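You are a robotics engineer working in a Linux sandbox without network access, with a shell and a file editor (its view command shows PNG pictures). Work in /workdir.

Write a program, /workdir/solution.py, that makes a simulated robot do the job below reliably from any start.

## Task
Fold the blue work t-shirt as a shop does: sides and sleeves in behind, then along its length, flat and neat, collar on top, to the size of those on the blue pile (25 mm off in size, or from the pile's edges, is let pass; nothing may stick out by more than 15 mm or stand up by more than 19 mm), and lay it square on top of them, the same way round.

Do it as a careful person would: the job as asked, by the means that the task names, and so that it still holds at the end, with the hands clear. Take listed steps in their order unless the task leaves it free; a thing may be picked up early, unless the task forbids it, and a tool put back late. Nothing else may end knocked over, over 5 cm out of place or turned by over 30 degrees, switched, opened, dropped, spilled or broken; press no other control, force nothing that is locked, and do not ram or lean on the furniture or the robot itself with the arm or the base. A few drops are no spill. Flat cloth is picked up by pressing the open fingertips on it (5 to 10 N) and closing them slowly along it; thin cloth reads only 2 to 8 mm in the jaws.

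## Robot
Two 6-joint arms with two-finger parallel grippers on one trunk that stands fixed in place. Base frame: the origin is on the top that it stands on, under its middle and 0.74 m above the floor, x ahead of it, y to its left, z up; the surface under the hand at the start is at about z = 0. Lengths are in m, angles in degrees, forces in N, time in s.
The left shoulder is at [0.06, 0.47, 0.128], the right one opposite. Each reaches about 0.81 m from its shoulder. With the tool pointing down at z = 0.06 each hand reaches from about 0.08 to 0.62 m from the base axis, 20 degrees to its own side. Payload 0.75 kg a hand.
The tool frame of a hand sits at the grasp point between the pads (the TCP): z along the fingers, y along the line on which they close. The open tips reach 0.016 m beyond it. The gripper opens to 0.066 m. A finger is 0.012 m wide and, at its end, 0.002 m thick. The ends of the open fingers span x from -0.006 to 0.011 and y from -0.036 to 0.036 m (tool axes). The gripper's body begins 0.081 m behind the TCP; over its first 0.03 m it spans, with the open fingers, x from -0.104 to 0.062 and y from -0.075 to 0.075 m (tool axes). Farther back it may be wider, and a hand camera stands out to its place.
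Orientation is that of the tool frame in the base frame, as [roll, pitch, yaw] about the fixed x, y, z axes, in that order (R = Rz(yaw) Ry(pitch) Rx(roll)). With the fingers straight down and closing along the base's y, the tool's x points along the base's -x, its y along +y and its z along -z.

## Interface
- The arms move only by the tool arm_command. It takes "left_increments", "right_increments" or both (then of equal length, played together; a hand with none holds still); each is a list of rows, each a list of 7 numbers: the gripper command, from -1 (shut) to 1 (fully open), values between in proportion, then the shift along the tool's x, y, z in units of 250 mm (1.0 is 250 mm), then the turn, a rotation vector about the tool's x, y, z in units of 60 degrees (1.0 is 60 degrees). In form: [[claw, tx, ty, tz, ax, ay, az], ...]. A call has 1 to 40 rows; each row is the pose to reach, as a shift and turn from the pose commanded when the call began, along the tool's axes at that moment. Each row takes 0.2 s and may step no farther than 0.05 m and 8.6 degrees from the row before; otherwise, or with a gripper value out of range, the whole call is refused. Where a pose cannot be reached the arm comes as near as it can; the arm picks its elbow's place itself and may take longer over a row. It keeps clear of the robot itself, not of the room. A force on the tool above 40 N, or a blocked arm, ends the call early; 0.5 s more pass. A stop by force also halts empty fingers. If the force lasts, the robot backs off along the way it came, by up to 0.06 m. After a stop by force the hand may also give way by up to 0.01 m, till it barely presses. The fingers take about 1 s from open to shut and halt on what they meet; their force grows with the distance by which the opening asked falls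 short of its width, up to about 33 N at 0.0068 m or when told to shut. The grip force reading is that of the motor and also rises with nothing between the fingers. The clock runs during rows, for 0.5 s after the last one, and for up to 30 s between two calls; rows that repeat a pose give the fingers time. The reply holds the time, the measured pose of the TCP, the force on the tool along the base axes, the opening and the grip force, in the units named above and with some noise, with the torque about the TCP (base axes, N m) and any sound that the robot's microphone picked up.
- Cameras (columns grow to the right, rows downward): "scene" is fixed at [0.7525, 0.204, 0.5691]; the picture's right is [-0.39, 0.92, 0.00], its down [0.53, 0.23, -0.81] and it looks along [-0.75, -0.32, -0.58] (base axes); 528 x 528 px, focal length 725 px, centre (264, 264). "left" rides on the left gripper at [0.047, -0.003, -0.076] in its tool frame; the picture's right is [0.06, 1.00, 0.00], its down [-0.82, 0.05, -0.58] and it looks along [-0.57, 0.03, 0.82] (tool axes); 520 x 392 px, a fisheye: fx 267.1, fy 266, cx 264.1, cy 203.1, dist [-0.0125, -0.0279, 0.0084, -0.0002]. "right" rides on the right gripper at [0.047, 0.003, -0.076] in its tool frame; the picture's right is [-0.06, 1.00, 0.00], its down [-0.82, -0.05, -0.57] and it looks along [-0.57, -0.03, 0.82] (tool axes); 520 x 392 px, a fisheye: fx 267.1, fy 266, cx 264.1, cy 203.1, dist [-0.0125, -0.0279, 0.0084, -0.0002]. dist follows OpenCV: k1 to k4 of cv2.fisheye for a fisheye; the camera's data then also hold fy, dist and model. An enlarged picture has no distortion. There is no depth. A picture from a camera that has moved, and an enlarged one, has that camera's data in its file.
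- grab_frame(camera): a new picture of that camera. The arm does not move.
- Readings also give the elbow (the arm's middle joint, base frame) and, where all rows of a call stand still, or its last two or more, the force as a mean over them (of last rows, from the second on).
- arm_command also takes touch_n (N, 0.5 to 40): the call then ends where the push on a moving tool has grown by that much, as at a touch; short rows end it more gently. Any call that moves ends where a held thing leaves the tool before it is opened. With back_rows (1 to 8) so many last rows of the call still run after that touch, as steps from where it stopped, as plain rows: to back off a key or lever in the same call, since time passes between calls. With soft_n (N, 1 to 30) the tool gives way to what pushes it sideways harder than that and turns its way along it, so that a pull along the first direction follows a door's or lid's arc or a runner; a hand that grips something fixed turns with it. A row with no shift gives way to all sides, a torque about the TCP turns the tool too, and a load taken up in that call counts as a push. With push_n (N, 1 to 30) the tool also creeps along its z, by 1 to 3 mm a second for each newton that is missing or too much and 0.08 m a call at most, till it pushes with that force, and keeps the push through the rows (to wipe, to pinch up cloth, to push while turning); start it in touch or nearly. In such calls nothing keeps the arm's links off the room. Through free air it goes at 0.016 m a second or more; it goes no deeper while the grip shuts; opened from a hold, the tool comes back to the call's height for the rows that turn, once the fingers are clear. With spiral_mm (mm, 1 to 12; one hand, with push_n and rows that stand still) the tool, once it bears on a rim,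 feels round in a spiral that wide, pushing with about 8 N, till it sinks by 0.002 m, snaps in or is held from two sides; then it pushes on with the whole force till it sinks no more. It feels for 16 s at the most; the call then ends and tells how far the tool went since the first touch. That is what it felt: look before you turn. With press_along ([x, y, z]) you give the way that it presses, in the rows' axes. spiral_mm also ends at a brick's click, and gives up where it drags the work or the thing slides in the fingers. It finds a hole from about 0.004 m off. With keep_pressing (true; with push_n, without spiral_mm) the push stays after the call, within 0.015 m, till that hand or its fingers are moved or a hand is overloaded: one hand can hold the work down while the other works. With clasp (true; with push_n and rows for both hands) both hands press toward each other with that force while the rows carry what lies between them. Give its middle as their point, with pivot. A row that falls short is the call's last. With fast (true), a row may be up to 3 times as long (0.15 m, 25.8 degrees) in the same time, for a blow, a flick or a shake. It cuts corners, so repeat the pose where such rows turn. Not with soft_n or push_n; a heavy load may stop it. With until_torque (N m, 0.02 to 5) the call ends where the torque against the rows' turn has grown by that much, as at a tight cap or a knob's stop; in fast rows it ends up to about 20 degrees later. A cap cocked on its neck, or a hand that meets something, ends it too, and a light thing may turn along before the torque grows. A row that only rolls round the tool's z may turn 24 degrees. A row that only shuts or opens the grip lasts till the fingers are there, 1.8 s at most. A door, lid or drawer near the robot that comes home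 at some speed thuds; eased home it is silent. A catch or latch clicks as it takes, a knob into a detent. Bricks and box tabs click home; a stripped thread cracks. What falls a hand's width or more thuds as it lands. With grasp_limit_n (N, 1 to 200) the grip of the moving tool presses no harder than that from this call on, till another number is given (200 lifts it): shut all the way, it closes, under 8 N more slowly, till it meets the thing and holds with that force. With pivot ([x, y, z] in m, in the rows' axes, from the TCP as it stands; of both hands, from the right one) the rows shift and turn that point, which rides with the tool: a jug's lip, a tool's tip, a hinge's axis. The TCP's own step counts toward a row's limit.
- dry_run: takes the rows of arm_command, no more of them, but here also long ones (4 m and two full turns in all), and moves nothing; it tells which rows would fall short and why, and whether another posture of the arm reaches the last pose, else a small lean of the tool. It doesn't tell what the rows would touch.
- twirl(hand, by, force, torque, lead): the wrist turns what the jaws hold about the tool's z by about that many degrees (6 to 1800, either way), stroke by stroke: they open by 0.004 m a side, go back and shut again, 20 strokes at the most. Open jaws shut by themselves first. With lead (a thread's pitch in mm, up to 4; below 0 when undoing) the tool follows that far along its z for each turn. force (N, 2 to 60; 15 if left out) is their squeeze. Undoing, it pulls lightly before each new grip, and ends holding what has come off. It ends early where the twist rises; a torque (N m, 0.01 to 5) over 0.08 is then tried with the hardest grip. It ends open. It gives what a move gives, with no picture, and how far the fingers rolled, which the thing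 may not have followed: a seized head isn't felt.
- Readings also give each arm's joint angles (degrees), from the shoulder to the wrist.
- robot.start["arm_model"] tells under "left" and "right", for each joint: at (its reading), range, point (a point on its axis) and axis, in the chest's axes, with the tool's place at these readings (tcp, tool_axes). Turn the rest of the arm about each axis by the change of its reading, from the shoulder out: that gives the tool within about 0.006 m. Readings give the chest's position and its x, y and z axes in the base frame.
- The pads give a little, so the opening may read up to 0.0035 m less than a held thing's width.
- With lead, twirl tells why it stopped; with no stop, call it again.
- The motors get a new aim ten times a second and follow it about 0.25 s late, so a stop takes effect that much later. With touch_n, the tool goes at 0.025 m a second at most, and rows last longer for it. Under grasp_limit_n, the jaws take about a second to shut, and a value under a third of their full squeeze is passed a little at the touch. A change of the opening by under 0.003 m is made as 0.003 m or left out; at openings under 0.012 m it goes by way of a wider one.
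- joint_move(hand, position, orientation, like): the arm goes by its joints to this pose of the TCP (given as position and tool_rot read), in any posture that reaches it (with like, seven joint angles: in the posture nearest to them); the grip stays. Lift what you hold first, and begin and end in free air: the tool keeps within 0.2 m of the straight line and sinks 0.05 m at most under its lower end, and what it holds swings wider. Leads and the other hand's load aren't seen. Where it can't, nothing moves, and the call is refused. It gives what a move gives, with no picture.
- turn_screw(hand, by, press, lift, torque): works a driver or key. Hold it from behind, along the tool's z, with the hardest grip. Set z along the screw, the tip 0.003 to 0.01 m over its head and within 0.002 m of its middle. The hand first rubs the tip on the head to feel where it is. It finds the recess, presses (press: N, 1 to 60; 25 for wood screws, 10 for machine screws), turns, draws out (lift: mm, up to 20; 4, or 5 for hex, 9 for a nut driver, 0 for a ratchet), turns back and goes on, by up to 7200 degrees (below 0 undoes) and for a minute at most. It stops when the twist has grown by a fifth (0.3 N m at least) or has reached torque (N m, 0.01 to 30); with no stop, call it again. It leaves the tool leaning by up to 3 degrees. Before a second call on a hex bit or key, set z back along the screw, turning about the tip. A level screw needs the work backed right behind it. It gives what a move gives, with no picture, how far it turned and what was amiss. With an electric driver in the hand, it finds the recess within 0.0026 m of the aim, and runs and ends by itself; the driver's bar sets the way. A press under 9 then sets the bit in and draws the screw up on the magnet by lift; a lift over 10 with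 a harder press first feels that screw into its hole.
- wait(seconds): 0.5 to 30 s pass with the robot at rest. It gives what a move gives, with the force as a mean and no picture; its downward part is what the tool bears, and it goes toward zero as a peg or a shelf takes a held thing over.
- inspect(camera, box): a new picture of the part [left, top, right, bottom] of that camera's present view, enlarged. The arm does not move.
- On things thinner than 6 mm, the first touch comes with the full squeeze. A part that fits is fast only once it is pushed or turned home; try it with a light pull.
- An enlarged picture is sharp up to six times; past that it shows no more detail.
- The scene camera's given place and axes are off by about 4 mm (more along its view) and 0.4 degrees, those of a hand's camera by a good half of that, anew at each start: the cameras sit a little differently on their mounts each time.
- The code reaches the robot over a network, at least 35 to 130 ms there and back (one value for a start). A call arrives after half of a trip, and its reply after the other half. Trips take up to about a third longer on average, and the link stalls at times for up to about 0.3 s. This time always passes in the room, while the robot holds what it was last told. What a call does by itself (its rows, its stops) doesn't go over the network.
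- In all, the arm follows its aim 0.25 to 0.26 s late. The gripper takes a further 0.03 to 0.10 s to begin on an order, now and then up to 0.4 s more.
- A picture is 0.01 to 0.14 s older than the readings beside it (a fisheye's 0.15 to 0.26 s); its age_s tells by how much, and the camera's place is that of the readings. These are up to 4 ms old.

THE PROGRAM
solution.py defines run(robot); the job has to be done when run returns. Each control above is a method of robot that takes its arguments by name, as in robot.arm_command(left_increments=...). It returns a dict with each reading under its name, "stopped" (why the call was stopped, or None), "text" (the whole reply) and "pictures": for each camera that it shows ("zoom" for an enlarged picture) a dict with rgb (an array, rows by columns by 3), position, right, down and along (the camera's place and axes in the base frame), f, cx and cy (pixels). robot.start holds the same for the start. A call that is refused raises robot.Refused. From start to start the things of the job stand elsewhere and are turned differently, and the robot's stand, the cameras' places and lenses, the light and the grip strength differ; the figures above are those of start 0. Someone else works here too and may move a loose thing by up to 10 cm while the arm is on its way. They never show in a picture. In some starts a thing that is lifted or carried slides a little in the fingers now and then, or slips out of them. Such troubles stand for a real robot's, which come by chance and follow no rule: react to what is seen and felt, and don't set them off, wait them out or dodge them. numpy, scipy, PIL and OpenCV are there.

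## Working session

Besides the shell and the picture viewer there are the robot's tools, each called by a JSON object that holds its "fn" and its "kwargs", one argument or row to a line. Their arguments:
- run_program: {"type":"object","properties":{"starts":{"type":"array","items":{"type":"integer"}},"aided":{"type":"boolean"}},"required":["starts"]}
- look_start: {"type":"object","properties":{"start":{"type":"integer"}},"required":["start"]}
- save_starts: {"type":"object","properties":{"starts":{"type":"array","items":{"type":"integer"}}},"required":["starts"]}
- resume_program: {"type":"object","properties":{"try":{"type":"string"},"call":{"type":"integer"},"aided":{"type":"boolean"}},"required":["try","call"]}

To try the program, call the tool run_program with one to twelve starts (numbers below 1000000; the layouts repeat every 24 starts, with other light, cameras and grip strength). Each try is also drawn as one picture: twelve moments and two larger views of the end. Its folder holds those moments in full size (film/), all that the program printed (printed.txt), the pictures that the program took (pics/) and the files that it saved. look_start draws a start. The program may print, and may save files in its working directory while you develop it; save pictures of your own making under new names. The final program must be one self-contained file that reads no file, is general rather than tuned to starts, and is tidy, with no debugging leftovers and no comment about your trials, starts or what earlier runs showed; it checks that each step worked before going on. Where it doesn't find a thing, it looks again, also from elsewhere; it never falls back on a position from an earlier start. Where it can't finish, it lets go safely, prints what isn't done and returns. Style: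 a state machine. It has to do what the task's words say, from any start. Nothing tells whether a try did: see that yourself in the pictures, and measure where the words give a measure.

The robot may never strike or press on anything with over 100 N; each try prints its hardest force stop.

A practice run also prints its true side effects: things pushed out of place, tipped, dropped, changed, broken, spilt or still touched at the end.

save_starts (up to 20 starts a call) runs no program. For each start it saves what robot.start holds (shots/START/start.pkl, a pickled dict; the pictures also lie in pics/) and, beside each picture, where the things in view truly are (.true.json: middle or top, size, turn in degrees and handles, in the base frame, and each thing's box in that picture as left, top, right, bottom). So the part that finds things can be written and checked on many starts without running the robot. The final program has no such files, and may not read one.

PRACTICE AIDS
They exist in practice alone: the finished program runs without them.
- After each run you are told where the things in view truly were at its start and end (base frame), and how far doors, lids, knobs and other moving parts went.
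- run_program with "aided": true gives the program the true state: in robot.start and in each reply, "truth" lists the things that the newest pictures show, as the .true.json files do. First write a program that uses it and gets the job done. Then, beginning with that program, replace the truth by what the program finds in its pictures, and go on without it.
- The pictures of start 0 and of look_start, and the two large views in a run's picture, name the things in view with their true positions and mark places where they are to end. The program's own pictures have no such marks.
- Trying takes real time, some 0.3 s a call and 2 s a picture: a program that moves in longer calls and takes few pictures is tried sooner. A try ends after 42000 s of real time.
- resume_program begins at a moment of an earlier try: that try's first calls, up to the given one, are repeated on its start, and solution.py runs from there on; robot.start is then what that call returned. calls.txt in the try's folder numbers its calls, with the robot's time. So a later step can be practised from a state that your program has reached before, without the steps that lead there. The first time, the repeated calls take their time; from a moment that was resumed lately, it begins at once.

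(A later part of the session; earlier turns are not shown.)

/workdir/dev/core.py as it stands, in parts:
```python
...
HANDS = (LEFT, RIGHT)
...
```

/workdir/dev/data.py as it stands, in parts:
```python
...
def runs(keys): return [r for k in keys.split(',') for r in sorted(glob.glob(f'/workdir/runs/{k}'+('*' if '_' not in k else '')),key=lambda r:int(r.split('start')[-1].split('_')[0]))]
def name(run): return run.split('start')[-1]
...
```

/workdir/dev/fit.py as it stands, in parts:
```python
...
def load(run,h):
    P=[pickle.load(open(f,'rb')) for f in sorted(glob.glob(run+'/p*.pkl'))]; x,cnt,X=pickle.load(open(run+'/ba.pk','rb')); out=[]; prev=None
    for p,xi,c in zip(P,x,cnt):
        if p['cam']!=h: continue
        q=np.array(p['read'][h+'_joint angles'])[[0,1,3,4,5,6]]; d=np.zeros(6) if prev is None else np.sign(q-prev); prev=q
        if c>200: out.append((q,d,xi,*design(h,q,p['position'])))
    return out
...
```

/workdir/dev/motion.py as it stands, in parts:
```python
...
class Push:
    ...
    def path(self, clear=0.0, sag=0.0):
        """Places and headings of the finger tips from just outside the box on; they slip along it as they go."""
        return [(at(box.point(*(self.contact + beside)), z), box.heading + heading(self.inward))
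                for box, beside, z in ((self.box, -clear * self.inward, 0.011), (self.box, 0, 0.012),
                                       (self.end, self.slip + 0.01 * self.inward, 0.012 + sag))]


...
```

View /workdir/viz/s.png

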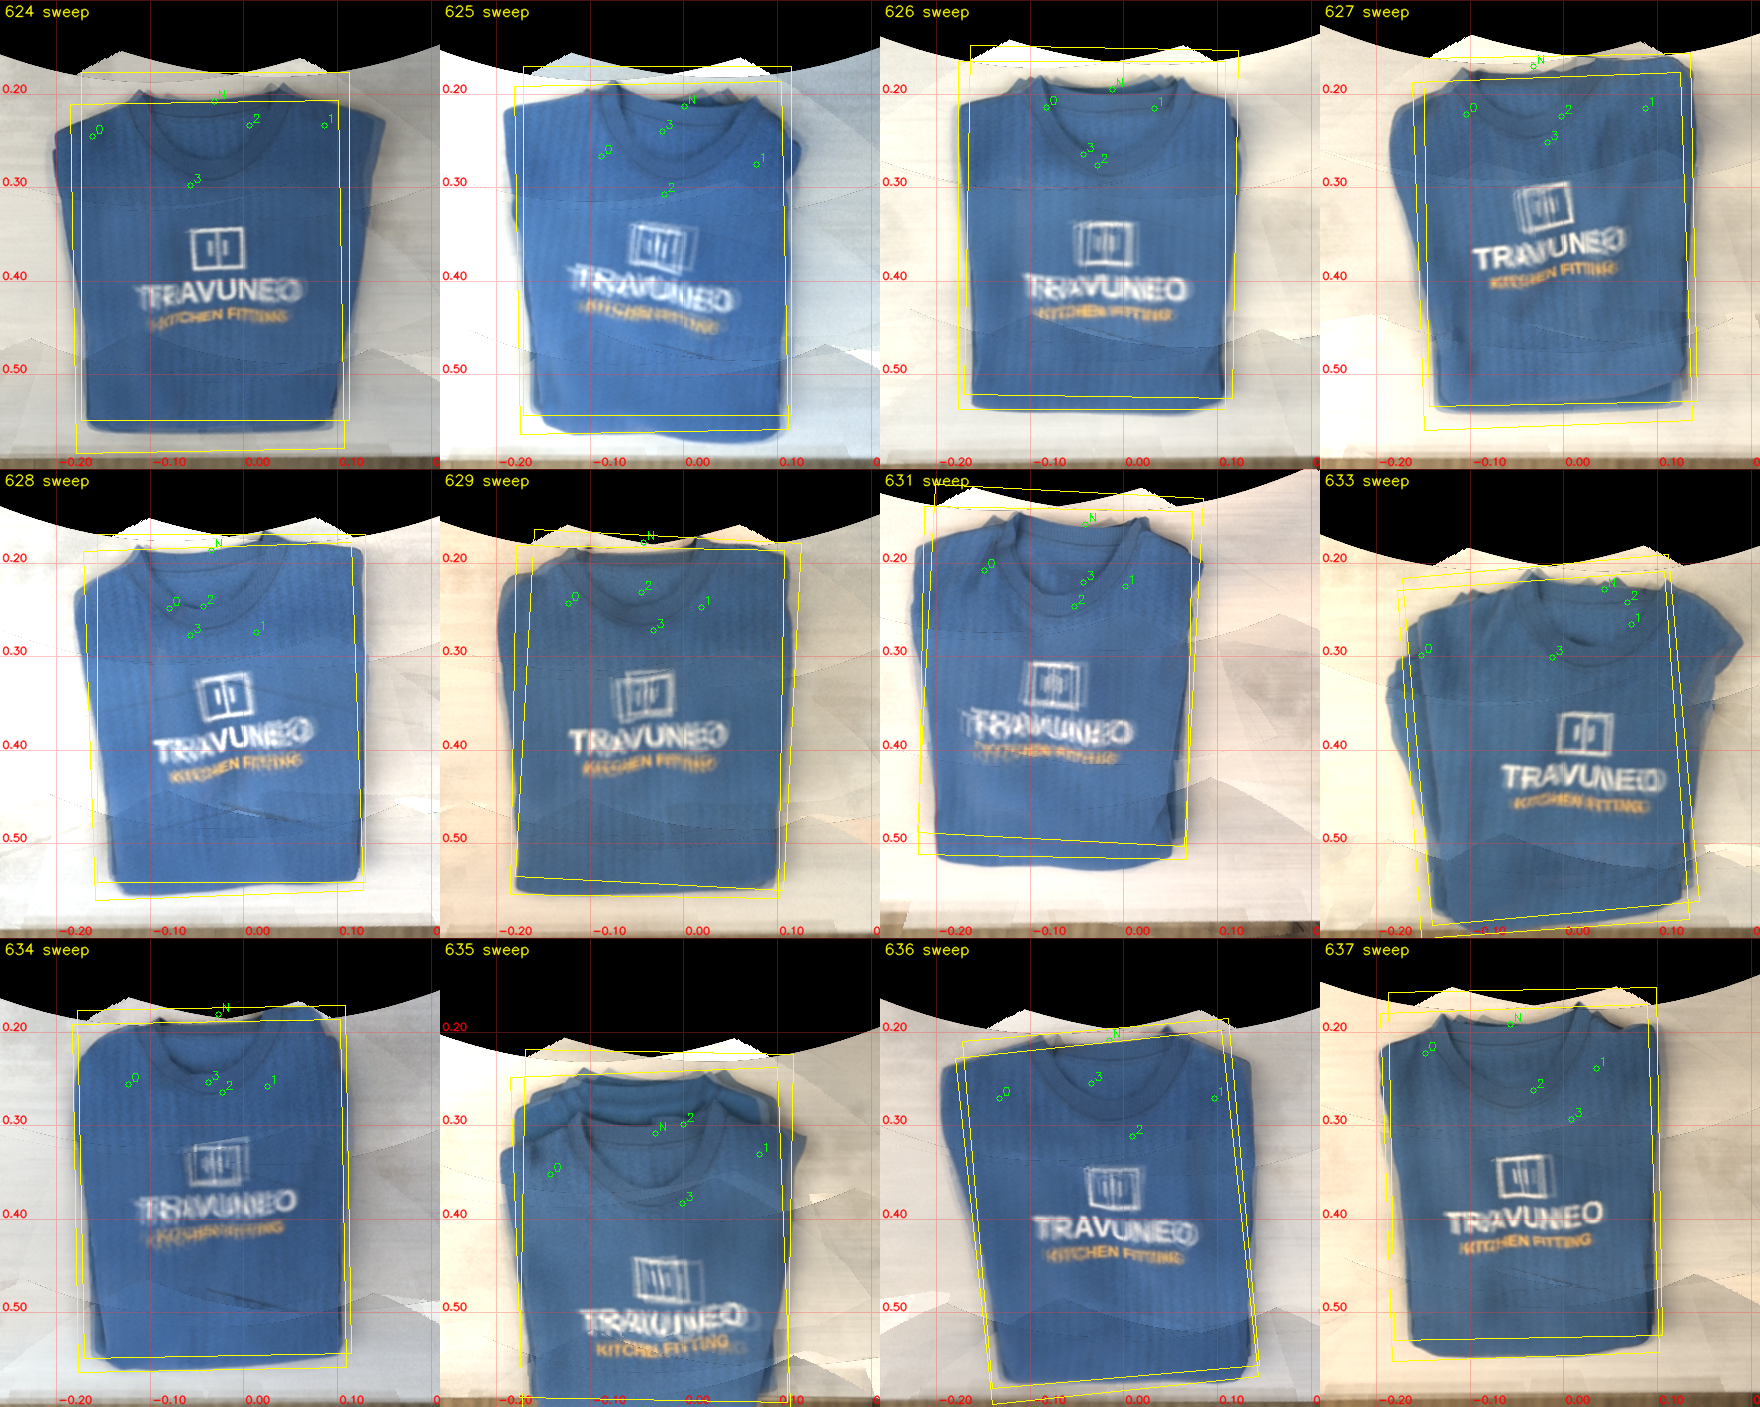

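```bash
cd /workdir
mkdir -p dev/old033 && cp dev/{core,find,motion,job,devtail,variants}.py dev/old033/; ls runs | sed 's/_.*//' | uniq -c | tr '\n' ' '; cat dev/res.py; cat dev/rec.py; for d in runs/024_*; do echo "== $d"; grep -n -A14 '## strip' $d/log.txt | cut -c1-230 | head -9; done | head -130
```

```text
      1 004       1 005       1 006       1 007       1 008       3 009      12 012       8 015       4 016      12 017       8 018       1 019       1 020       1 021       1 022       1 023      12 024       5 025      12 026      12 027       1 028       1 029       3 030      12 031       4 032      12 033 """python dev/res.py runs : key numbers"""
import sys,re; sys.path.insert(0,'/workdir/dev')
from data import *
def truth_at(run,tag):
    T={}
    for p in pics(run,tag,('scene',)+HANDS):
        for t in p.get('truth') or []: T['shirt' if 'neck' in t else ('top' if t['centre'][2]>.02 else 'low') if 'folded' in t['name'] else t['name']]=t
    return T
def result(run,tags='patted,sweep'):
    V,T=views(run,tags)
    if not V or 'top' not in T: return ''
    B=Box(T['top']['centre'][:2],T['top']['yaw']-90,.372,.286); s=T['shirt']
    o=largest_cloth(Chart(V,.05)); P=B.own(o.cells); out=''
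    for a in(-.11,-.05,.03,.13):
        k=abs(P[:,0]-a)<.004; out+=' %d|%d'%(P[k,1].min()*1e3,P[k,1].max()*1e3) if k.any() else ' -'
    f=lambda p:'(%d,%d)'%tuple(B.own(np.array(p[:2]))*1e3)
    return f"sides{out} len {P[:,0].min()*1e3:.0f}|{P[:,0].max()*1e3:.0f} N{f(s['neck'])} own {''.join(map(f,s['own_corners']))} quad {''.join(map(f,s['corners']))} top {s['top_z']}"
if __name__=='__main__':
  for run in runs(sys.argv[1]):
    L=open(run+'/log.txt').read(); print('==',name(run),*re.findall('variant (.*)',L),open(run+'/printed.txt').read().strip()[:80])
    w=[''.join(f'{h}{float(x)*1e3:.1f}' for h,x in re.findall(r'([LR])\[.*?\] F\[.*?\] w([\d.]+)',l) if float(x)<.012) for l in re.findall(r'\] (?:strip|ridge|regrip|hang3) (.*)',L)]
    print('   pinch',*[x for x in w if x],'| strip',*re.findall(r"## strip .*?'width': ([\d.]+)",L),'| laid top',*re.findall(r'truth laid .* top ([\d.]+)',L))
    m=re.search(r'truth foldandlay own (.*) N (.*) open .* corners (.*)',L)
    if m: print('   strip own',*['(%d,%d)'%(p[0]*1e3,p[1]*1e3) for p in eval(m[1])+[eval(m[2])]],'quad',*['(%d,%d)'%(p[0]*1e3,p[1]*1e3) for p in eval(m[3])])
    print('  ',result(run))
"""dev-only recorder around the robot: logs calls, saves pictures with truth"""
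import pickle,time,numpy as np,os
np.set_printoptions(precision=3,suppress=True,linewidth=200)
def log(*a):
    with open('log.txt','a') as f: print(*a,file=f)
def START(): return int(os.getcwd().split('start')[-1].split('_')[0])
class Rec:
    def __init__(s,robot):
        s._r=robot; s.start=robot.start; s.Refused=robot.Refused; s.n=0; s.k=0; s.t0=time.time(); s.last=robot.start; s.truth={}; s.tag=''; s.hist=[]; s.hands=None
        s._note(robot.start)
    def _note(s,r):
        for t in r.get('truth') or []:
            s.truth['shirt' if 'neck' in t else ('top' if t['centre'][2]>.02 else 'low') if 'folded' in t['name'] else t['name']]=t
    def __getattr__(s,name):
        def call(**k):
            r=getattr(s._r,name)(**k); s.n+=1; s._note(r)
            if 'left_position' in r: s.last=r
            rd={k_:v for k_,v in s.last.items() if k_ not in('pictures','truth','arm_model')}
            if name=='arm_command':
                s.hist.append((s.n,s.tag,rd)); pickle.dump(s.hist,open('hist.pkl','wb'))
                log(f"[{s.n} t={r['time_s']} real={time.time()-s.t0:.0f}] {s.tag}",*[f"{h[0].upper()}{np.array(r[h+'_position'])} F{np.round(r[h+'_wrist_force']).astype(int)} w{r[h+'_gripper_width']:.4f}" for h in('left','right') if h+'_increments' in k],r['stopped'] or '')
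                extra=[l for l in r['text'].split('\n') if 'reach' in l or not l.startswith(('time_s','left','right','chest')) and l.strip()]
                if extra: log('     text:',' | '.join(extra)[:300])
            if name in('grab_frame','inspect'):
                p=dict(next(iter(r['pictures'].values()))); p.update(cam=k['camera'],read=rd,truth=r.get('truth'),n=s.n)
                if s.hands is not None: p['cal']={h:(a.offsets,a.mount) for h,a in s.hands.arm.items()}
                s.k+=1; pickle.dump(p,open(f"p{s.k:03d}_{s.tag}_{k['camera']}.pkl",'wb'))
            return r
        return call
    def scene(s,tag=None):
        if tag: s.tag=tag
        s.grab_frame(camera='scene'); t=s.truth.get('shirt')
        if t: log('   truth',s.tag,'own',t['own_corners'],'N',t['neck'],'open',t['lies_open'],'top',t['top_z'],'corners',t['corners'])
== runs/024_start179
== runs/024_start24
== runs/024_start25
== runs/024_start28
== runs/024_start29
120:## strip {'centre': array([ 0.344, -0.243]), 'heading': np.float64(92.029), 'length': np.float64(0.358), 'width': np.float64(0.306)} {'centre': array([0.306, 0.243]), 'heading': np.float64(1.24), 'length': np.float64(0.358), '
121-[169 t=229.0 real=3457] strip L[0.218 0.01  0.179] F[-1 10 -3] w0.0660 R[ 0.426 -0.151  0.161] F[1 3 4] w0.0660 
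122-[170 t=230.6 real=3458] strip L[ 0.22  -0.044  0.074] F[0 0 3] w0.0660 R[ 0.43  -0.053  0.047] F[3 2 3] w0.0660 
123-[171 t=232.0 real=3489] strip L[ 0.232 -0.052  0.021] F[-3  7 11] w0.0660 R[ 0.431 -0.053  0.02 ] F[ 4  4 14] w0.0660 
124-[172 t=237.6 real=3769] strip L[ 0.236 -0.054  0.021] F[-2  7  8] w0.0071 R[ 0.432 -0.053  0.019] F[ 6  6 13] w0.0065 
125-[173 t=239.7 real=3845] strip L[ 0.204 -0.011  0.269] F[ 2 -2 -5] w0.0068 R[ 0.414 -0.042  0.244] F[ 0  0 -4] w0.0048 
126-[174 t=244.5 real=3990] strip L[0.142 0.347 0.46 ] F[ 0 -4  4] w0.0065 R[0.165 0.126 0.418] F[ -2 -12 -10] w0.0044 
127-## hang3
128-   truth hang3 own [[0.172, 0.173, 0.141], [0.183, 0.377, 0.137], [0.152, 0.273, 0.205], [0.137, 0.155, 0.148]] N [0.139, 0.29, 0.104] open 0.08 top 0.468 corners [[0.24, 0.159, 0.163], [0.215, 0.362, 0.149], [0.1, 0.399, 0.15
== runs/024_start31
117:## strip {'centre': array([ 0.34 , -0.255]), 'heading': np.float64(88.328), 'length': np.float64(0.348), 'width': np.float64(0.3)} {'centre': array([0.334, 0.176]), 'heading': np.float64(-8.155), 'length': np.float64(0.348), '
118-[171 t=234.7 real=4023] strip L[ 0.241 -0.012  0.151] F[-4 10 -1] w0.0660 R[ 0.433 -0.179  0.158] F[-9 -8 -2] w0.0660 
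119-[172 t=236.3 real=4027] strip L[ 0.244 -0.062  0.045] F[ 0 -1  2] w0.0660 R[ 0.439 -0.079  0.05 ] F[1 1 2] w0.0660 
120-[173 t=237.2 real=4058] strip L[ 0.245 -0.066  0.021] F[-2  7 11] w0.0660 R[ 0.442 -0.075  0.021] F[2 2 9] w0.0660 
121-[174 t=239.6 real=4142] strip L[ 0.247 -0.068  0.021] F[-1  3 11] w0.0055 R[ 0.442 -0.073  0.021] F[-2 -1 10] w0.0068 
122-[175 t=241.8 real=4223] strip L[ 0.231 -0.03   0.25 ] F[ 1 -3 -3] w0.0053 R[ 0.422 -0.07   0.247] F[ 0  1 -6] w0.0062 
123-[176 t=246.4 real=4354] strip L[0.19  0.286 0.439] F[ 3 -4  8] w0.0052 R[0.177 0.088 0.423] F[ -3 -12 -11] w0.0061 
124-## hang3
125-   truth hang3 own [[0.211, 0.148, 0.126], [0.213, 0.31, 0.119], [0.215, 0.23, 0.184], [0.161, 0.2, 0.17]] N [0.144, 0.18, 0.098] open 0.08 top 0.445 corners [[0.258, 0.324, 0.159], [0.155, 0.335, 0.128], [0.131, 0.089, 0.127]
== runs/024_start38
159:## strip {'centre': array([ 0.348, -0.278]), 'heading': np.float64(90.973), 'length': np.float64(0.344), 'width': np.float64(0.304)} {'centre': array([0.331, 0.173]), 'heading': np.float64(-6.731), 'length': np.float64(0.344),
160-[232 t=322.8 real=5035] strip L[ 0.243 -0.037  0.158] F[-1 12 -3] w0.0659 R[ 0.434 -0.192  0.152] F[-8 -6 -2] w0.0659 
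161-[233 t=324.4 real=5039] strip L[ 0.246 -0.088  0.051] F[0 0 3] w0.0659 R[ 0.436 -0.092  0.044] F[1 1 4] w0.0659 
162-[234 t=325.3 real=5055] strip L[ 0.247 -0.091  0.024] F[-1  4  9] w0.0659 R[ 0.439 -0.09   0.017] F[-1  0 11] w0.0659 
163-[235 t=330.9 real=5186] strip L[ 0.247 -0.093  0.023] F[-2 12  7] w0.0048 R[ 0.44  -0.09   0.017] F[-4 -5 10] w0.0045 
164-[236 t=333.2 real=5235] strip L[ 0.229 -0.054  0.248] F[ 1 -1 -4] w0.0045 R[ 0.423 -0.079  0.245] F[ 5  6 -1] w0.0038 
165-[237 t=337.7 real=5310] strip L[0.191 0.28  0.436] F[-2  2 -7] w0.0042 R[0.17  0.079 0.416] F[ 3 13  8] w0.0038 stopped in row 20 (left hand): the arm was blocked (upper arm on something outside); the commanded pose is now the
166-     text: the left upper arm leant on something, up to 43 N | hardest press of base, trunk or arm so far: 42 N | stops so far: 1 | stopped in row 20 (left hand): the arm was blocked (upper arm on something outside); the comma
167-[238 t=340.1 real=5341] strip L[0.192 0.279 0.436] F[ 2 -1  2] w0.0659 R[0.17  0.08  0.414] F[0 1 1] w0.0659 
== runs/024_start41
121:## strip {'centre': array([ 0.345, -0.256]), 'heading': np.float64(89.886), 'length': np.float64(0.343), 'width': np.float64(0.29)} {'centre': array([0.343, 0.178]), 'heading': np.float64(-4.47), 'length': np.float64(0.343), '
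122-[176 t=262.7 real=4396] strip L[ 0.255 -0.015  0.153] F[-2 12 -4] w0.0656 R[ 0.439 -0.164  0.151] F[-9 -6 -3] w0.0659 
123-[177 t=264.2 real=4402] strip L[ 0.255 -0.067  0.048] F[ 1 -1  2] w0.0656 R[ 0.437 -0.062  0.045] F[1 2 3] w0.0659 
124-[178 t=265.2 real=4434] strip L[ 0.258 -0.073  0.024] F[ 0  1 12] w0.0656 R[ 0.44  -0.059  0.021] F[ 0  1 14] w0.0659 
125-[179 t=267.6 real=4519] strip L[ 0.26  -0.075  0.024] F[-1  3  9] w0.0064 R[ 0.442 -0.059  0.021] F[ 2  2 14] w0.0074 
126-[180 t=269.8 real=4590] strip L[ 0.243 -0.033  0.252] F[ 1  1 -5] w0.0064 R[ 0.422 -0.05   0.246] F[6 8 1] w0.0067 
127-[181 t=274.4 real=4716] strip L[0.196 0.279 0.44 ] F[ 2 -5  6] w0.0054 R[0.18  0.097 0.432] F[ -3 -10  -8] w0.0064 
128-## hang3
129-   truth hang3 own [[0.239, 0.143, 0.116], [0.218, 0.302, 0.104], [0.193, 0.22, 0.183], [0.19, 0.194, 0.189]] N [0.15, 0.175, 0.11] open 0.09 top 0.444 corners [[0.204, 0.063, 0.386], [0.259, 0.32, 0.171], [0.151, 0.341, 0.148
== runs/024_start43
== runs/024_start46
107:## strip {'centre': array([ 0.335, -0.265]), 'heading': np.float64(91.33), 'length': np.float64(0.355), 'width': np.float64(0.304)} {'centre': array([0.321, 0.227]), 'heading': np.float64(-3.989), 'length': np.float64(0.355), 
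108-[154 t=218.0 real=3854] strip L[ 0.226 -0.03   0.159] F[-1 12 -3] w0.0658 R[ 0.429 -0.171  0.161] F[1 1 3] w0.0660 
109-[155 t=219.6 real=3857] strip L[ 0.228 -0.084  0.052] F[ 0 -1  2] w0.0658 R[ 0.426 -0.069  0.051] F[1 1 3] w0.0660 
110-[156 t=220.7 real=3884] strip L[ 0.229 -0.087  0.022] F[-1  8  9] w0.0658 R[ 0.43  -0.068  0.018] F[-2 -1  8] w0.0660 
111-[157 t=226.3 real=4102] strip L[ 0.23  -0.09   0.022] F[-1  6  9] w0.0038 R[ 0.431 -0.068  0.018] F[-6 -6  6] w0.0041 
112-[158 t=228.5 real=4175] strip L[ 0.216 -0.049  0.251] F[ 1 -2 -5] w0.0036 R[ 0.414 -0.059  0.25 ] F[ 1  2 -5] w0.0038 
113-[159 t=233.3 real=4295] strip L[0.191 0.333 0.445] F[ 2 -4  4] w0.0036 R[0.167 0.129 0.428] F[ -2 -12  -9] w0.0038 
114-## hang3
115-   truth hang3 own [[0.22, 0.204, 0.146], [0.232, 0.359, 0.142], [0.173, 0.32, 0.175], [0.184, 0.186, 0.152]] N [0.176, 0.286, 0.041] open 0.09 top 0.449 corners [[0.253, 0.39, 0.148], [0.141, 0.385, 0.119], [0.128, 0.113, 0.3
== runs/024_start47
== runs/024_start74
112:## strip {'centre': array([ 0.342, -0.26 ]), 'heading': np.float64(89.987), 'length': np.float64(0.351), 'width': np.float64(0.294)} {'centre': array([0.329, 0.174]), 'heading': np.float64(0.465), 'length': np.float64(0.351), 
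113-[167 t=238.6 real=3657] strip L[ 0.243 -0.023  0.162] F[-1 11 -2] w0.0660 R[ 0.423 -0.179  0.158] F[-8 -7 -3] w0.0660 
114-[168 t=240.2 real=3659] strip L[ 0.24  -0.075  0.055] F[0 0 3] w0.0660 R[ 0.427 -0.077  0.052] F[1 1 3] w0.0660 
115-[169 t=241.4 real=3688] strip L[ 0.242 -0.08   0.028] F[-1  1 10] w0.0660 R[ 0.428 -0.076  0.023] F[ 4  5 14] w0.0660 
116-[170 t=243.6 real=3794] strip L[ 0.243 -0.081  0.028] F[ 0 -8 11] w0.0066 R[ 0.429 -0.076  0.023] F[-1  0 12] w0.0068 
117-[171 t=245.8 real=3884] strip L[ 0.23  -0.038  0.249] F[ 1 -3 -4] w0.0062 R[ 0.41  -0.07   0.248] F[-1  0 -5] w0.0064 
118-[172 t=250.4 real=4028] strip L[0.183 0.265 0.442] F[ 2 -4  4] w0.0054 R[0.183 0.063 0.422] F[ -3 -12 -11] w0.0062 
119-## hang3
120-   truth hang3 own [[0.212, 0.153, 0.142], [0.202, 0.277, 0.106], [0.176, 0.186, 0.201], [0.162, 0.146, 0.172]] N [0.148, 0.171, 0.098] open 0.08 top 0.447 corners [[0.237, 0.291, 0.115], [0.149, 0.328, 0.143], [0.106, 0.114, 
```

```bash
cd /workdir && cat > dev/first.py <<'E'
"""first pinch of hang 3: duration, force, widths"""
import sys,re; sys.path.insert(0,'/workdir/dev')
from data import *
for key in sys.argv[1:]:
  for run in runs(key):
    try: H=pickle.load(open(run+'/hist.pkl','rb'))
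    except Exception: continue
    for (n0,t0,a),(n1,t1,b) in zip(H,H[1:]):
        if t1=='strip' and a['left_gripper_width']>.03 and b['left_gripper_width']<.012:
            print(key,name(run),'dt %.1f'%(b['time_s']-a['time_s']),*['| %s w%.1f F%s->%s z %.1f->%.1f g%.0f'%(h[0],b[h+'_gripper_width']*1e3,np.round(a[h+'_wrist_force']).astype(int),np.round(b[h+'_wrist_force']).astype(int),a[h+'_position'][2]*1e3,b[h+'_position'][2]*1e3,b[h+'_gripper_force']) for h in HANDS])
            break
E
python dev/first.py 025 026 027 031 033; grep -n -A22 '## strip' runs/033_start626/log.txt | cut -c1-260
```

```text
025 5 dt 5.6 | l w7.0 F[-2 -3 16]->[-1 -6 13] z 59.7->59.9 g15 | r w7.6 F[ 3  0 13]->[-11 -10   5] z 61.0->61.4 g7
025 58 dt 5.6 | l w6.8 F[ 1 -4 11]->[ 0 -2  7] z 58.7->58.8 g15 | r w3.9 F[ 7  5 18]->[ -8 -10  10] z 59.6->59.3 g12
025 171 dt 3.0 | l w3.5 F[ 0 -8  9]->[  2 -11   7] z 65.7->65.8 g33 | r w4.0 F[ 5  5 12]->[0 1 8] z 58.9->59.3 g33
025 179 dt 5.6 | l w6.7 F[-2 -8 15]->[-2 12  8] z 65.7->66.0 g13 | r w6.7 F[ 8  6 11]->[10 10  9] z 62.5->62.4 g10
025 218 dt 2.4 | l w4.2 F[-1 -2  8]->[ 0 -9 12] z 67.6->67.3 g32 | r w8.2 F[ 7  6 14]->[ 0  0 12] z 67.6->67.7 g18
026 481 dt 2.8 | l w6.9 F[-2 -2 14]->[ 1 -6 12] z 61.0->60.9 g20 | r w4.6 F[ 6  6 15]->[-8 -9  5] z 55.8->56.2 g23
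026 482 dt 2.6 | l w6.5 F[-2  1 13]->[ 0 -3 13] z 67.2->67.0 g20 | r w4.3 F[ 7  6 15]->[-11 -11   5] z 66.1->66.0 g33
026 483 dt 5.6 | l w4.0 F[-2  0 10]->[ 1 -6 10] z 65.6->65.7 g13 | r w4.4 F[ 5  4 16]->[ 9  7 15] z 57.7->57.5 g32
026 484 dt 2.8 | l w3.5 F[-2 -3 15]->[ 0 -6 15] z 61.1->61.0 g26 | r w4.4 F[ 8  5 14]->[10  8 14] z 59.4->59.3 g26
026 487 dt 5.6 | l w2.3 F[-3 13  1]->[-3  8  1] z 62.1->61.8 g7 | r w0.0 F[4 4 3]->[-1 -1  0] z 71.9->68.8 g15
026 489 dt 5.6 | l w6.6 F[-2 -2 16]->[ 1 -6 15] z 58.6->59.1 g17 | r w6.0 F[ 7  6 16]->[ 2  3 11] z 63.5->63.7 g15
026 490 dt 5.6 | l w6.6 F[-2  2 13]->[ 0  2 12] z 59.1->58.8 g13 | r w4.3 F[ 8  7 17]->[ 6  3 13] z 56.1->55.4 g5
026 491 dt 2.7 | l w3.5 F[ 0 -3 11]->[-1  7  6] z 63.9->63.8 g32 | r w4.3 F[ 6  7 13]->[-3 -1  8] z 61.4->61.1 g32
026 492 dt 5.6 | l w4.4 F[-2 -2 17]->[ 0  3 11] z 64.9->64.8 g27 | r w7.3 F[ 4  4 17]->[-1  0 11] z 59.7->59.9 g7
026 506 dt 5.6 | l w3.6 F[0 0 8]->[ 1 -8 11] z 67.6->67.1 g13 | r w5.0 F[ 6  6 13]->[ 4  2 11] z 67.5->66.5 g8
026 507 dt 5.6 | l w8.0 F[-1 -3 15]->[-2  5 10] z 65.1->65.2 g5 | r w5.2 F[4 5 4]->[2 1 1] z 64.2->61.9 g5
026 515 dt 2.6 | l w4.7 F[-3 -1 13]->[ 0 -4 10] z 65.5->65.7 g28 | r w5.0 F[4 5 5]->[-8 -9  1] z 64.1->63.2 g17
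027 528 dt 2.8 | l w4.2 F[-2 -8 13]->[ 0 -9 12] z 65.3->65.4 g33 | r w4.5 F[12 11  5]->[-4 -4  0] z 63.3->63.3 g33
027 530 dt 5.5 | l w4.2 F[-1 -4  9]->[-1  2  7] z 67.1->67.0 g5 | r w2.4 F[ 8  8 12]->[1 2 7] z 66.8->66.6 g8
027 531 dt 2.0 | l w2.0 F[ -1 -12   8]->[ 1 -2  3] z 65.5->65.6 g32 | r w2.6 F[10  6 10]->[-10 -10   2] z 57.8->57.5 g33
027 535 dt 5.6 | l w4.8 F[-1 -2  7]->[-1  6  6] z 59.5->59.2 g5 | r w3.2 F[3 2 4]->[8 7 9] z 61.5->60.4 g6
027 539 dt 5.5 | l w4.2 F[ 0 -4  5]->[-1 11  3] z 66.8->66.0 g33 | r w3.8 F[ 3  4 12]->[ 9  8 13] z 62.1->62.1 g12
027 541 dt 1.8 | l w2.0 F[  1 -11   8]->[-2  9  1] z 62.6->63.3 g30 | r w0.0 F[2 2 5]->[12 10  9] z 59.3->57.0 g26
027 554 dt 2.3 | l w4.5 F[-1 -5 14]->[ 0  1 12] z 67.1->67.0 g20 | r w3.4 F[-5 -5  5]->[3 2 6] z 66.0->65.6 g21
027 555 dt 5.5 | l w0.0 F[ 0 -2  4]->[ 0 -2  2] z 70.5->67.9 g0 | r w6.3 F[ 7  6 12]->[-10 -10   3] z 58.5->58.5 g8
027 563 dt 5.6 | l w2.1 F[0 0 3]->[-1  6  1] z 67.9->67.0 g34 | r w6.4 F[ 6  7 13]->[-9 -9  8] z 62.4->62.2 g4
027 578 dt 5.6 | l w4.4 F[-1 -2 11]->[ 0 -8 13] z 67.2->67.0 g32 | r w6.0 F[-12 -12   2]->[0 0 4] z 66.4->65.6 g5
027 579 dt 5.6 | l w4.2 F[-1 -2  8]->[ 0 -4  7] z 65.7->65.8 g6 | r w5.7 F[ 6  5 12]->[5 6 9] z 57.7->57.9 g6
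027 587 dt 5.6 | l w2.2 F[ 0 -3  5]->[0 0 2] z 68.4->68.0 g6 | r w2.0 F[ 8  7 13]->[-12 -12   4] z 61.7->61.6 g33
031 606 dt 2.8 | l w4.5 F[  2 -12  11]->[  3 -15   9] z 57.6->57.5 g21 | r w6.7 F[ 5  3 17]->[-3 -3 12] z 59.3->59.3 g13
031 608 dt 5.5 | l w5.0 F[-1 -6 10]->[-1  7  6] z 62.4->62.2 g33 | r w4.7 F[ 6  6 15]->[-10 -10   7] z 55.5->55.3 g9
031 614 dt 2.7 | l w4.2 F[-1  0 10]->[ 0 -7 14] z 63.9->63.4 g33 | r w3.0 F[ 4  2 16]->[ 0  0 14] z 57.3->57.4 g33
031 615 dt 2.7 | l w4.3 F[-4 15 11]->[ 0 -5 10] z 62.6->62.6 g31 | r w6.9 F[ 5  5 16]->[ 6  5 13] z 63.7->63.8 g21
031 616 dt 5.6 | l w6.1 F[-1 -6 16]->[-1  4 11] z 58.5->58.7 g7 | r w4.7 F[ 4  2 18]->[ 3  2 14] z 57.0->57.4 g32
031 617 dt 5.6 | l w3.8 F[-2  2  3]->[-1  5  2] z 65.3->64.1 g6 | r w2.4 F[ 8  7 13]->[3 1 8] z 59.8->59.2 g9
031 618 dt 5.5 | l w7.8 F[-2 -2 16]->[ 1 -5 11] z 72.0->72.5 g9 | r w4.9 F[ 6  6 17]->[ 4  1 14] z 63.5->63.5 g25
031 619 dt 2.7 | l w6.8 F[-1 -6 15]->[  2 -12  13] z 60.8->60.9 g20 | r w4.4 F[ 2  2 13]->[ 5  4 14] z 59.5->59.2 g33
031 620 dt 5.6 | l w6.2 F[-1 -6 16]->[ 0 -5 11] z 60.6->60.3 g15 | r w4.1 F[ 0  1 12]->[-4 -3  9] z 59.8->59.1 g8
031 621 dt 2.4 | l w7.4 F[-1 -3 16]->[-1 -1 11] z 60.4->60.8 g16 | r w6.9 F[ 6  5 16]->[ 8  8 17] z 61.9->61.8 g16
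031 622 dt 2.2 | l w6.1 F[-3  0 17]->[ 0  2 12] z 62.9->63.3 g18 | r w6.1 F[ 5  4 18]->[11 10 16] z 58.8->58.7 g18
031 623 dt 5.5 | l w3.8 F[-1 -2  9]->[-1  5  6] z 60.3->60.4 g11 | r w7.8 F[ 4  3 18]->[-4 -4 12] z 56.0->55.9 g19
033 624 dt 5.6 | l w4.1 F[-1 -4 10]->[-2 11  6] z 65.9->66.1 g7 | r w4.4 F[9 8 9]->[10 11  6] z 62.9->63.2 g33
033 625 dt 2.7 | l w6.1 F[-1 -2 12]->[0 6 8] z 61.2->61.0 g25 | r w3.8 F[ 6  4 17]->[-6 -5  8] z 57.3->57.4 g33
033 626 dt 5.5 | l w6.2 F[ 0 -3  8]->[-2 10  4] z 67.3->67.3 g15 | r w7.7 F[ 5  3 17]->[ 3  3 14] z 66.7->67.1 g15
033 627 dt 2.8 | l w3.2 F[-1 -1 10]->[ 2 -9 10] z 65.1->65.0 g30 | r w4.5 F[ 6  5 12]->[-2 -2  8] z 59.2->59.0 g30
033 628 dt 5.6 | l w6.6 F[-1 -1  5]->[-2 13  3] z 62.3->61.9 g16 | r w6.2 F[ 2  2 10]->[-2 -2  7] z 60.8->61.1 g10
033 629 dt 2.6 | l w4.6 F[-1 -3 15]->[-2  9  9] z 59.7->59.6 g31 | r w6.5 F[ 3  2 15]->[ 9  9 14] z 61.2->60.9 g25
033 631 dt 5.6 | l w6.5 F[-3 13  4]->[-2  8  2] z 61.5->61.5 g4 | r w3.7 F[0 0 9]->[ 6  6 12] z 61.1->60.5 g33
033 633 dt 5.6 | l w4.1 F[ 0 -1  3]->[ 0 -1  3] z 62.4->61.3 g4 | r w4.4 F[ 2  2 14]->[-1 -1 10] z 64.2->64.5 g31
033 634 dt 2.6 | l w5.2 F[-1 -6 15]->[-1  0 12] z 58.7->58.6 g32 | r w4.4 F[ 6  5 18]->[-2 -3 10] z 59.5->59.3 g33
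033 635 dt 5.6 | l w3.4 F[ 0 -3  4]->[ 1 -6  4] z 68.4->66.3 g5 | r w3.0 F[6 6 9]->[-3 -2  7] z 62.6->62.4 g33
033 636 dt 5.6 | l w5.1 F[-2  0 13]->[ 0 -5 12] z 64.5->64.5 g31 | r w4.2 F[ 6  6 15]->[-11 -11   7] z 60.1->60.6 g9
033 637 dt 2.5 | l w4.6 F[-1 -3  3]->[-1  0  2] z 64.3->62.7 g21 | r w4.6 F[-3 -4  9]->[ 6  6 12] z 57.8->57.2 g33
83:## strip {'centre': [0.346, -0.264], 'heading': 89.899, 'length': 0.348, 'width': 0.258} {'centre': [0.361, -0.026], 'heading': -0.43, 'length': 0.348, 'width': 0.272} [ 0.346 -0.072]
84-[108 t=148.7 real=1423] strip L[ 0.208 -0.072  0.203] F[ 0  9 -3] w0.0659 R[ 0.468 -0.088  0.199] F[-15 -10  -6] w0.0659 
85-[109 t=150.3 real=1424] strip L[ 0.257 -0.076  0.086] F[ 1 -8  3] w0.0659 R[ 0.416 -0.081  0.095] F[3 2 4] w0.0659 
86-[112 t=151.4 real=1435] strip L[ 0.258 -0.079  0.067] F[ 0 -3  8] w0.0658 R[ 0.419 -0.078  0.067] F[ 5  3 17] w0.0658 
87-[113 t=156.9 real=1580] strip L[ 0.259 -0.079  0.067] F[-2 10  4] w0.0062 R[ 0.42  -0.077  0.067] F[ 3  3 14] w0.0077 
88-[114 t=159.8 real=1642] strip L[ 0.26  -0.078  0.096] F[ 1 -7  2] w0.0051 R[ 0.42  -0.079  0.093] F[2 2 4] w0.0067 
89-[115 t=161.3 real=1673] strip L[ 0.26  -0.077  0.092] F[ 1 -5 -1] w0.0602 R[ 0.42  -0.08   0.089] F[-4 -4  0] w0.0600 
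90-[119 t=163.1 real=1711] ridge L[ 0.246 -0.077  0.068] F[  1 -15   3] w0.0602 R[ 0.434 -0.081  0.069] F[-14 -12   1] w0.0598 
91-[120 t=168.7 real=1857] ridge L[ 0.246 -0.077  0.068] F[ 1 -8  1] w0.0069 R[ 0.435 -0.079  0.068] F[-4 -3  4] w0.0067 
92-[124 t=175.3 real=2022] regrip L[0.126 0.072 0.4  ] F[ 3 -9  6] w0.0067 R[ 0.119 -0.141  0.401] F[2 8 8] w0.0066 
93-## hang3
94-   truth hang3 own [[0.168, -0.089, 0.113], [0.131, 0.016, 0.113], [0.145, -0.034, 0.169], [0.135, -0.04, 0.161]] N [0.12, -0.011, 0.088] open 0.07 top 0.433 corners [[0.155, -0.138, 0.117], [0.134, 0.112, 0.363], [0.08, 0.095, 0.164], [0.081, -0.157, 0.103
95-[129 t=180.3 real=2150] hang3 L[0.47  0.063 0.063] F[-10   4   3] w0.0070 R[ 0.476 -0.134  0.077] F[-12  -4   5] w0.0067 
96-## down
97-[133 t=181.4 real=2187] down L[0.475 0.068 0.061] F[-7  4  2] w0.0242 R[ 0.481 -0.14   0.076] F[-4 -2  2] w0.0237 
98-[134 t=183.3 real=2227] down L[0.528 0.067 0.129] F[16 -9  0] w0.0242 R[ 0.527 -0.144  0.144] F[ 0  0 -4] w0.0237 
99-## laid
100-   truth laid own [[0.214, -0.083, 0.041], [0.215, 0.033, 0.05], [0.276, -0.028, 0.054], [0.265, -0.044, 0.056]] N [0.195, -0.012, 0.041] open 0.28 top 0.078 corners [[0.525, -0.165, 0.054], [0.525, 0.104, 0.047], [0.203, 0.11, 0.058], [0.206, -0.167, 0.06
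101-   slabs ([0.351, -0.034, 0.029], 90.0) ([0.337, -0.024, 0.009], 89.0)
102-## pat_down
103-[137 t=185.1 real=2229] patdown L[0.512 0.087 0.107] F[ 6 -5  2] w0.0242 R[ 0.508 -0.072  0.114] F[-15 -12  -4] w0.0237 
104-[138 t=191.1 real=2329] patdown L[0.253 0.088 0.107] F[ 0 -1 -4] w0.0242 R[ 0.252 -0.15   0.109] F[ 0 -1 -5] w0.0237 
105-[139 t=192.7 real=2337] patdown L[0.358 0.157 0.265] F[-6  5 -4] w0.0242 R[ 0.349 -0.21   0.267] F[-7 -4 -5] w0.0237 
```

```bash
cd /workdir && cat dev/sc.py dev/data.py; python dev/sc.py 033_start624,033_start626,033_start633,033_start637 hang3 4 470
```

```text
"""python dev/sc.py runs tags cols w [cam]: raw pictures sheet"""
import sys; sys.path.insert(0,'/workdir/dev')
from data import *
a=sys.argv[1:]; ims=[];L=[]
for run in runs(a[0]):
    for tag in a[1].split(','):
        for p in pics(run,tag,tuple(a[4].split(',')) if len(a)>4 else ('scene',)):
            ims.append(p['rgb']); L.append(f"{name(run)} {tag} {p['n']}")
sheet(ims,'/workdir/viz/s.png',int(a[2]),int(a[3]),L)
import sys,glob,pickle,time,os; sys.path.insert(0,'/workdir/dev')
from find import *
import cam
from sheet import sheet
np.set_printoptions(precision=3,suppress=True,linewidth=200)
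ST=pickle.load(open('/workdir/shots/218/start.pkl','rb'))
def runs(keys): return [r for k in keys.split(',') for r in sorted(glob.glob(f'/workdir/runs/{k}'+('*' if '_' not in k else '')),key=lambda r:int(r.split('start')[-1].split('_')[0]))]
def name(run): return run.split('start')[-1]
def pics(run,tags=None,cams=HANDS):
    fs=[f for f in sorted(glob.glob(run+'/p*.pkl')) if f[:-4].split('_')[-1] in cams and (tags is None or os.path.basename(f).split('_')[1] in tags.split(','))]
    return [pickle.load(open(f,'rb')) for f in fs]
def arms_of(run):
    arms={h:Arm(h,ST) for h in HANDS}
    cal=pickle.load(open(run+'/cal.pk','rb')) if os.path.exists(run+'/cal.pk') else pickle.load(open(sorted(glob.glob(run+'/p*.pkl'))[-1],'rb'))['cal']
    for h,(o,m) in cal.items(): arms[h].offsets,arms[h].mount=o,m
    return arms
def views(run,tags=None):
    arms=arms_of(run); P=pics(run,tags); T={}
    for p in P:
        for t in p.get('truth') or []: T['shirt' if 'neck' in t else ('top' if t['centre'][2]>.02 else 'low') if 'folded' in t['name'] else t['name']]=t
    return [View(arms[p['cam']],p,p['read']) for p in P],T
def fuse(V,G,z):
    s=0;w=1e-9
    for v in V:
        a,m=v.from_above(G,z); p=v.pose()[0]; d=np.sqrt(((G.xy-p[:2])**2).sum(-1)+(p[2]-z)**2); k=(m*((p[2]-z)/d**3)**2)[...,None]
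        s=s+a*k; w=w+k
    return (s/w).astype(np.uint8)
```

View /workdir/viz/s.png

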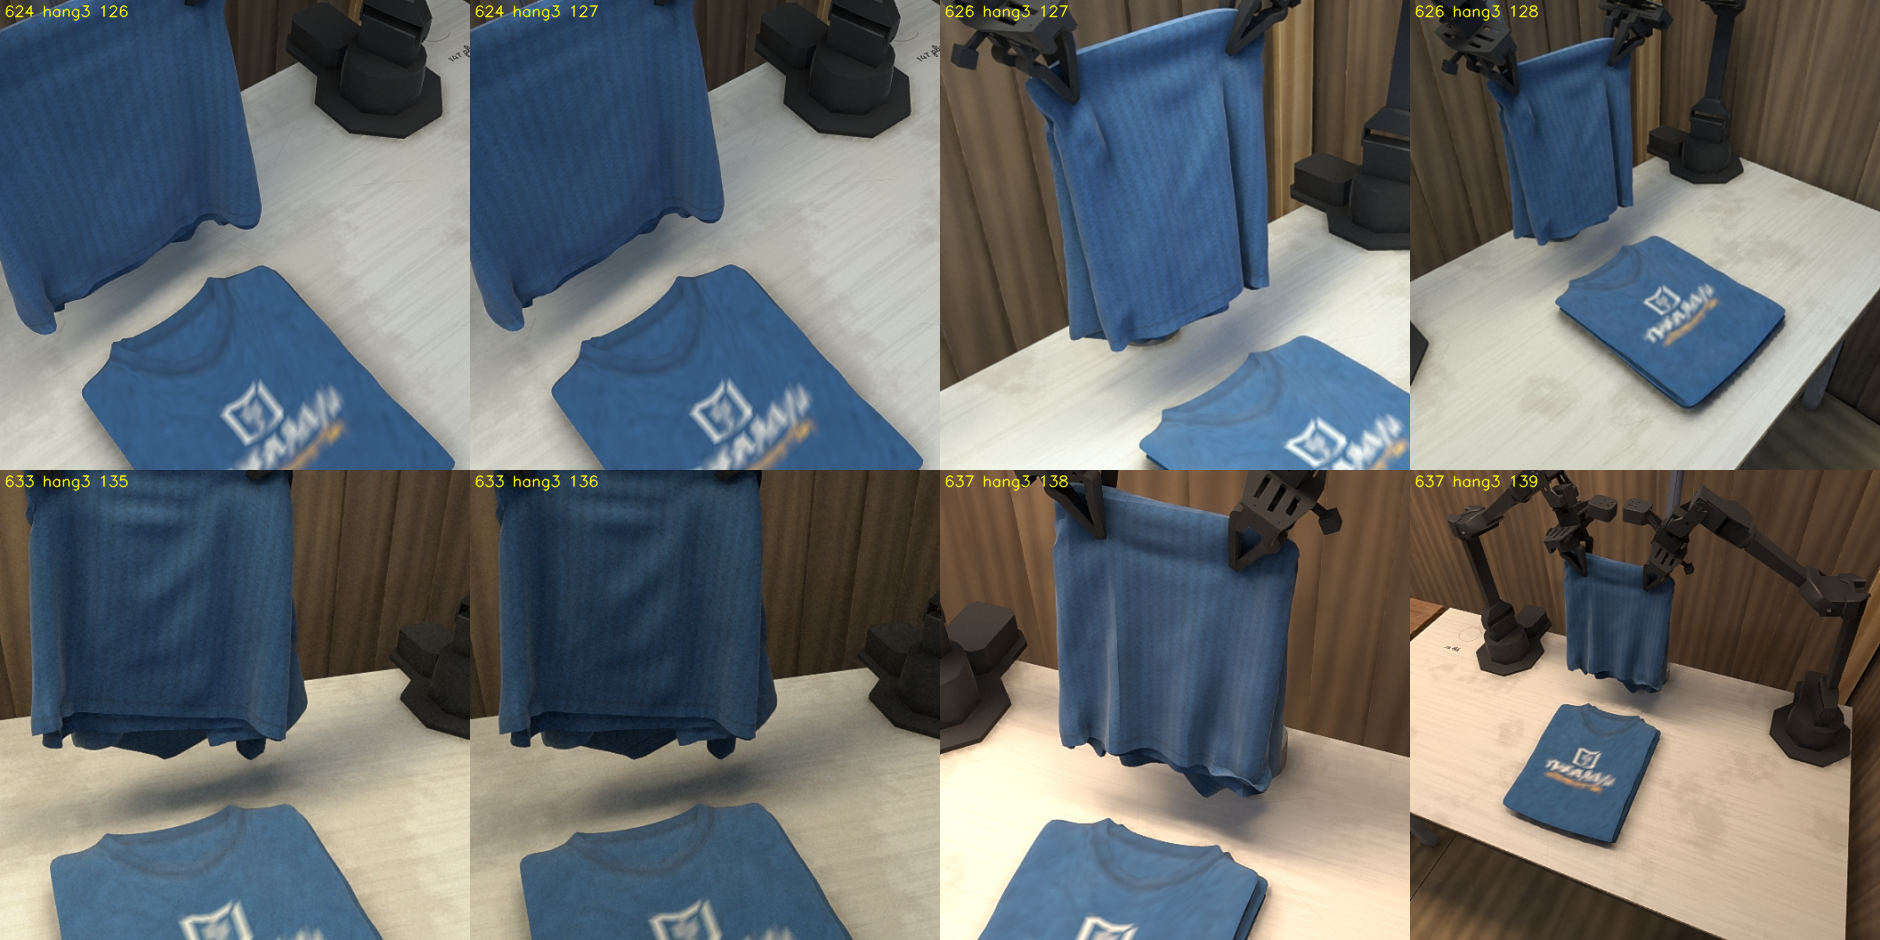

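```bash
cd /workdir && python dev/sc.py 033_start624,033_start626,033_start635,033_start637 hang3,down 4 470 left,right
```

```text
(no output)
```

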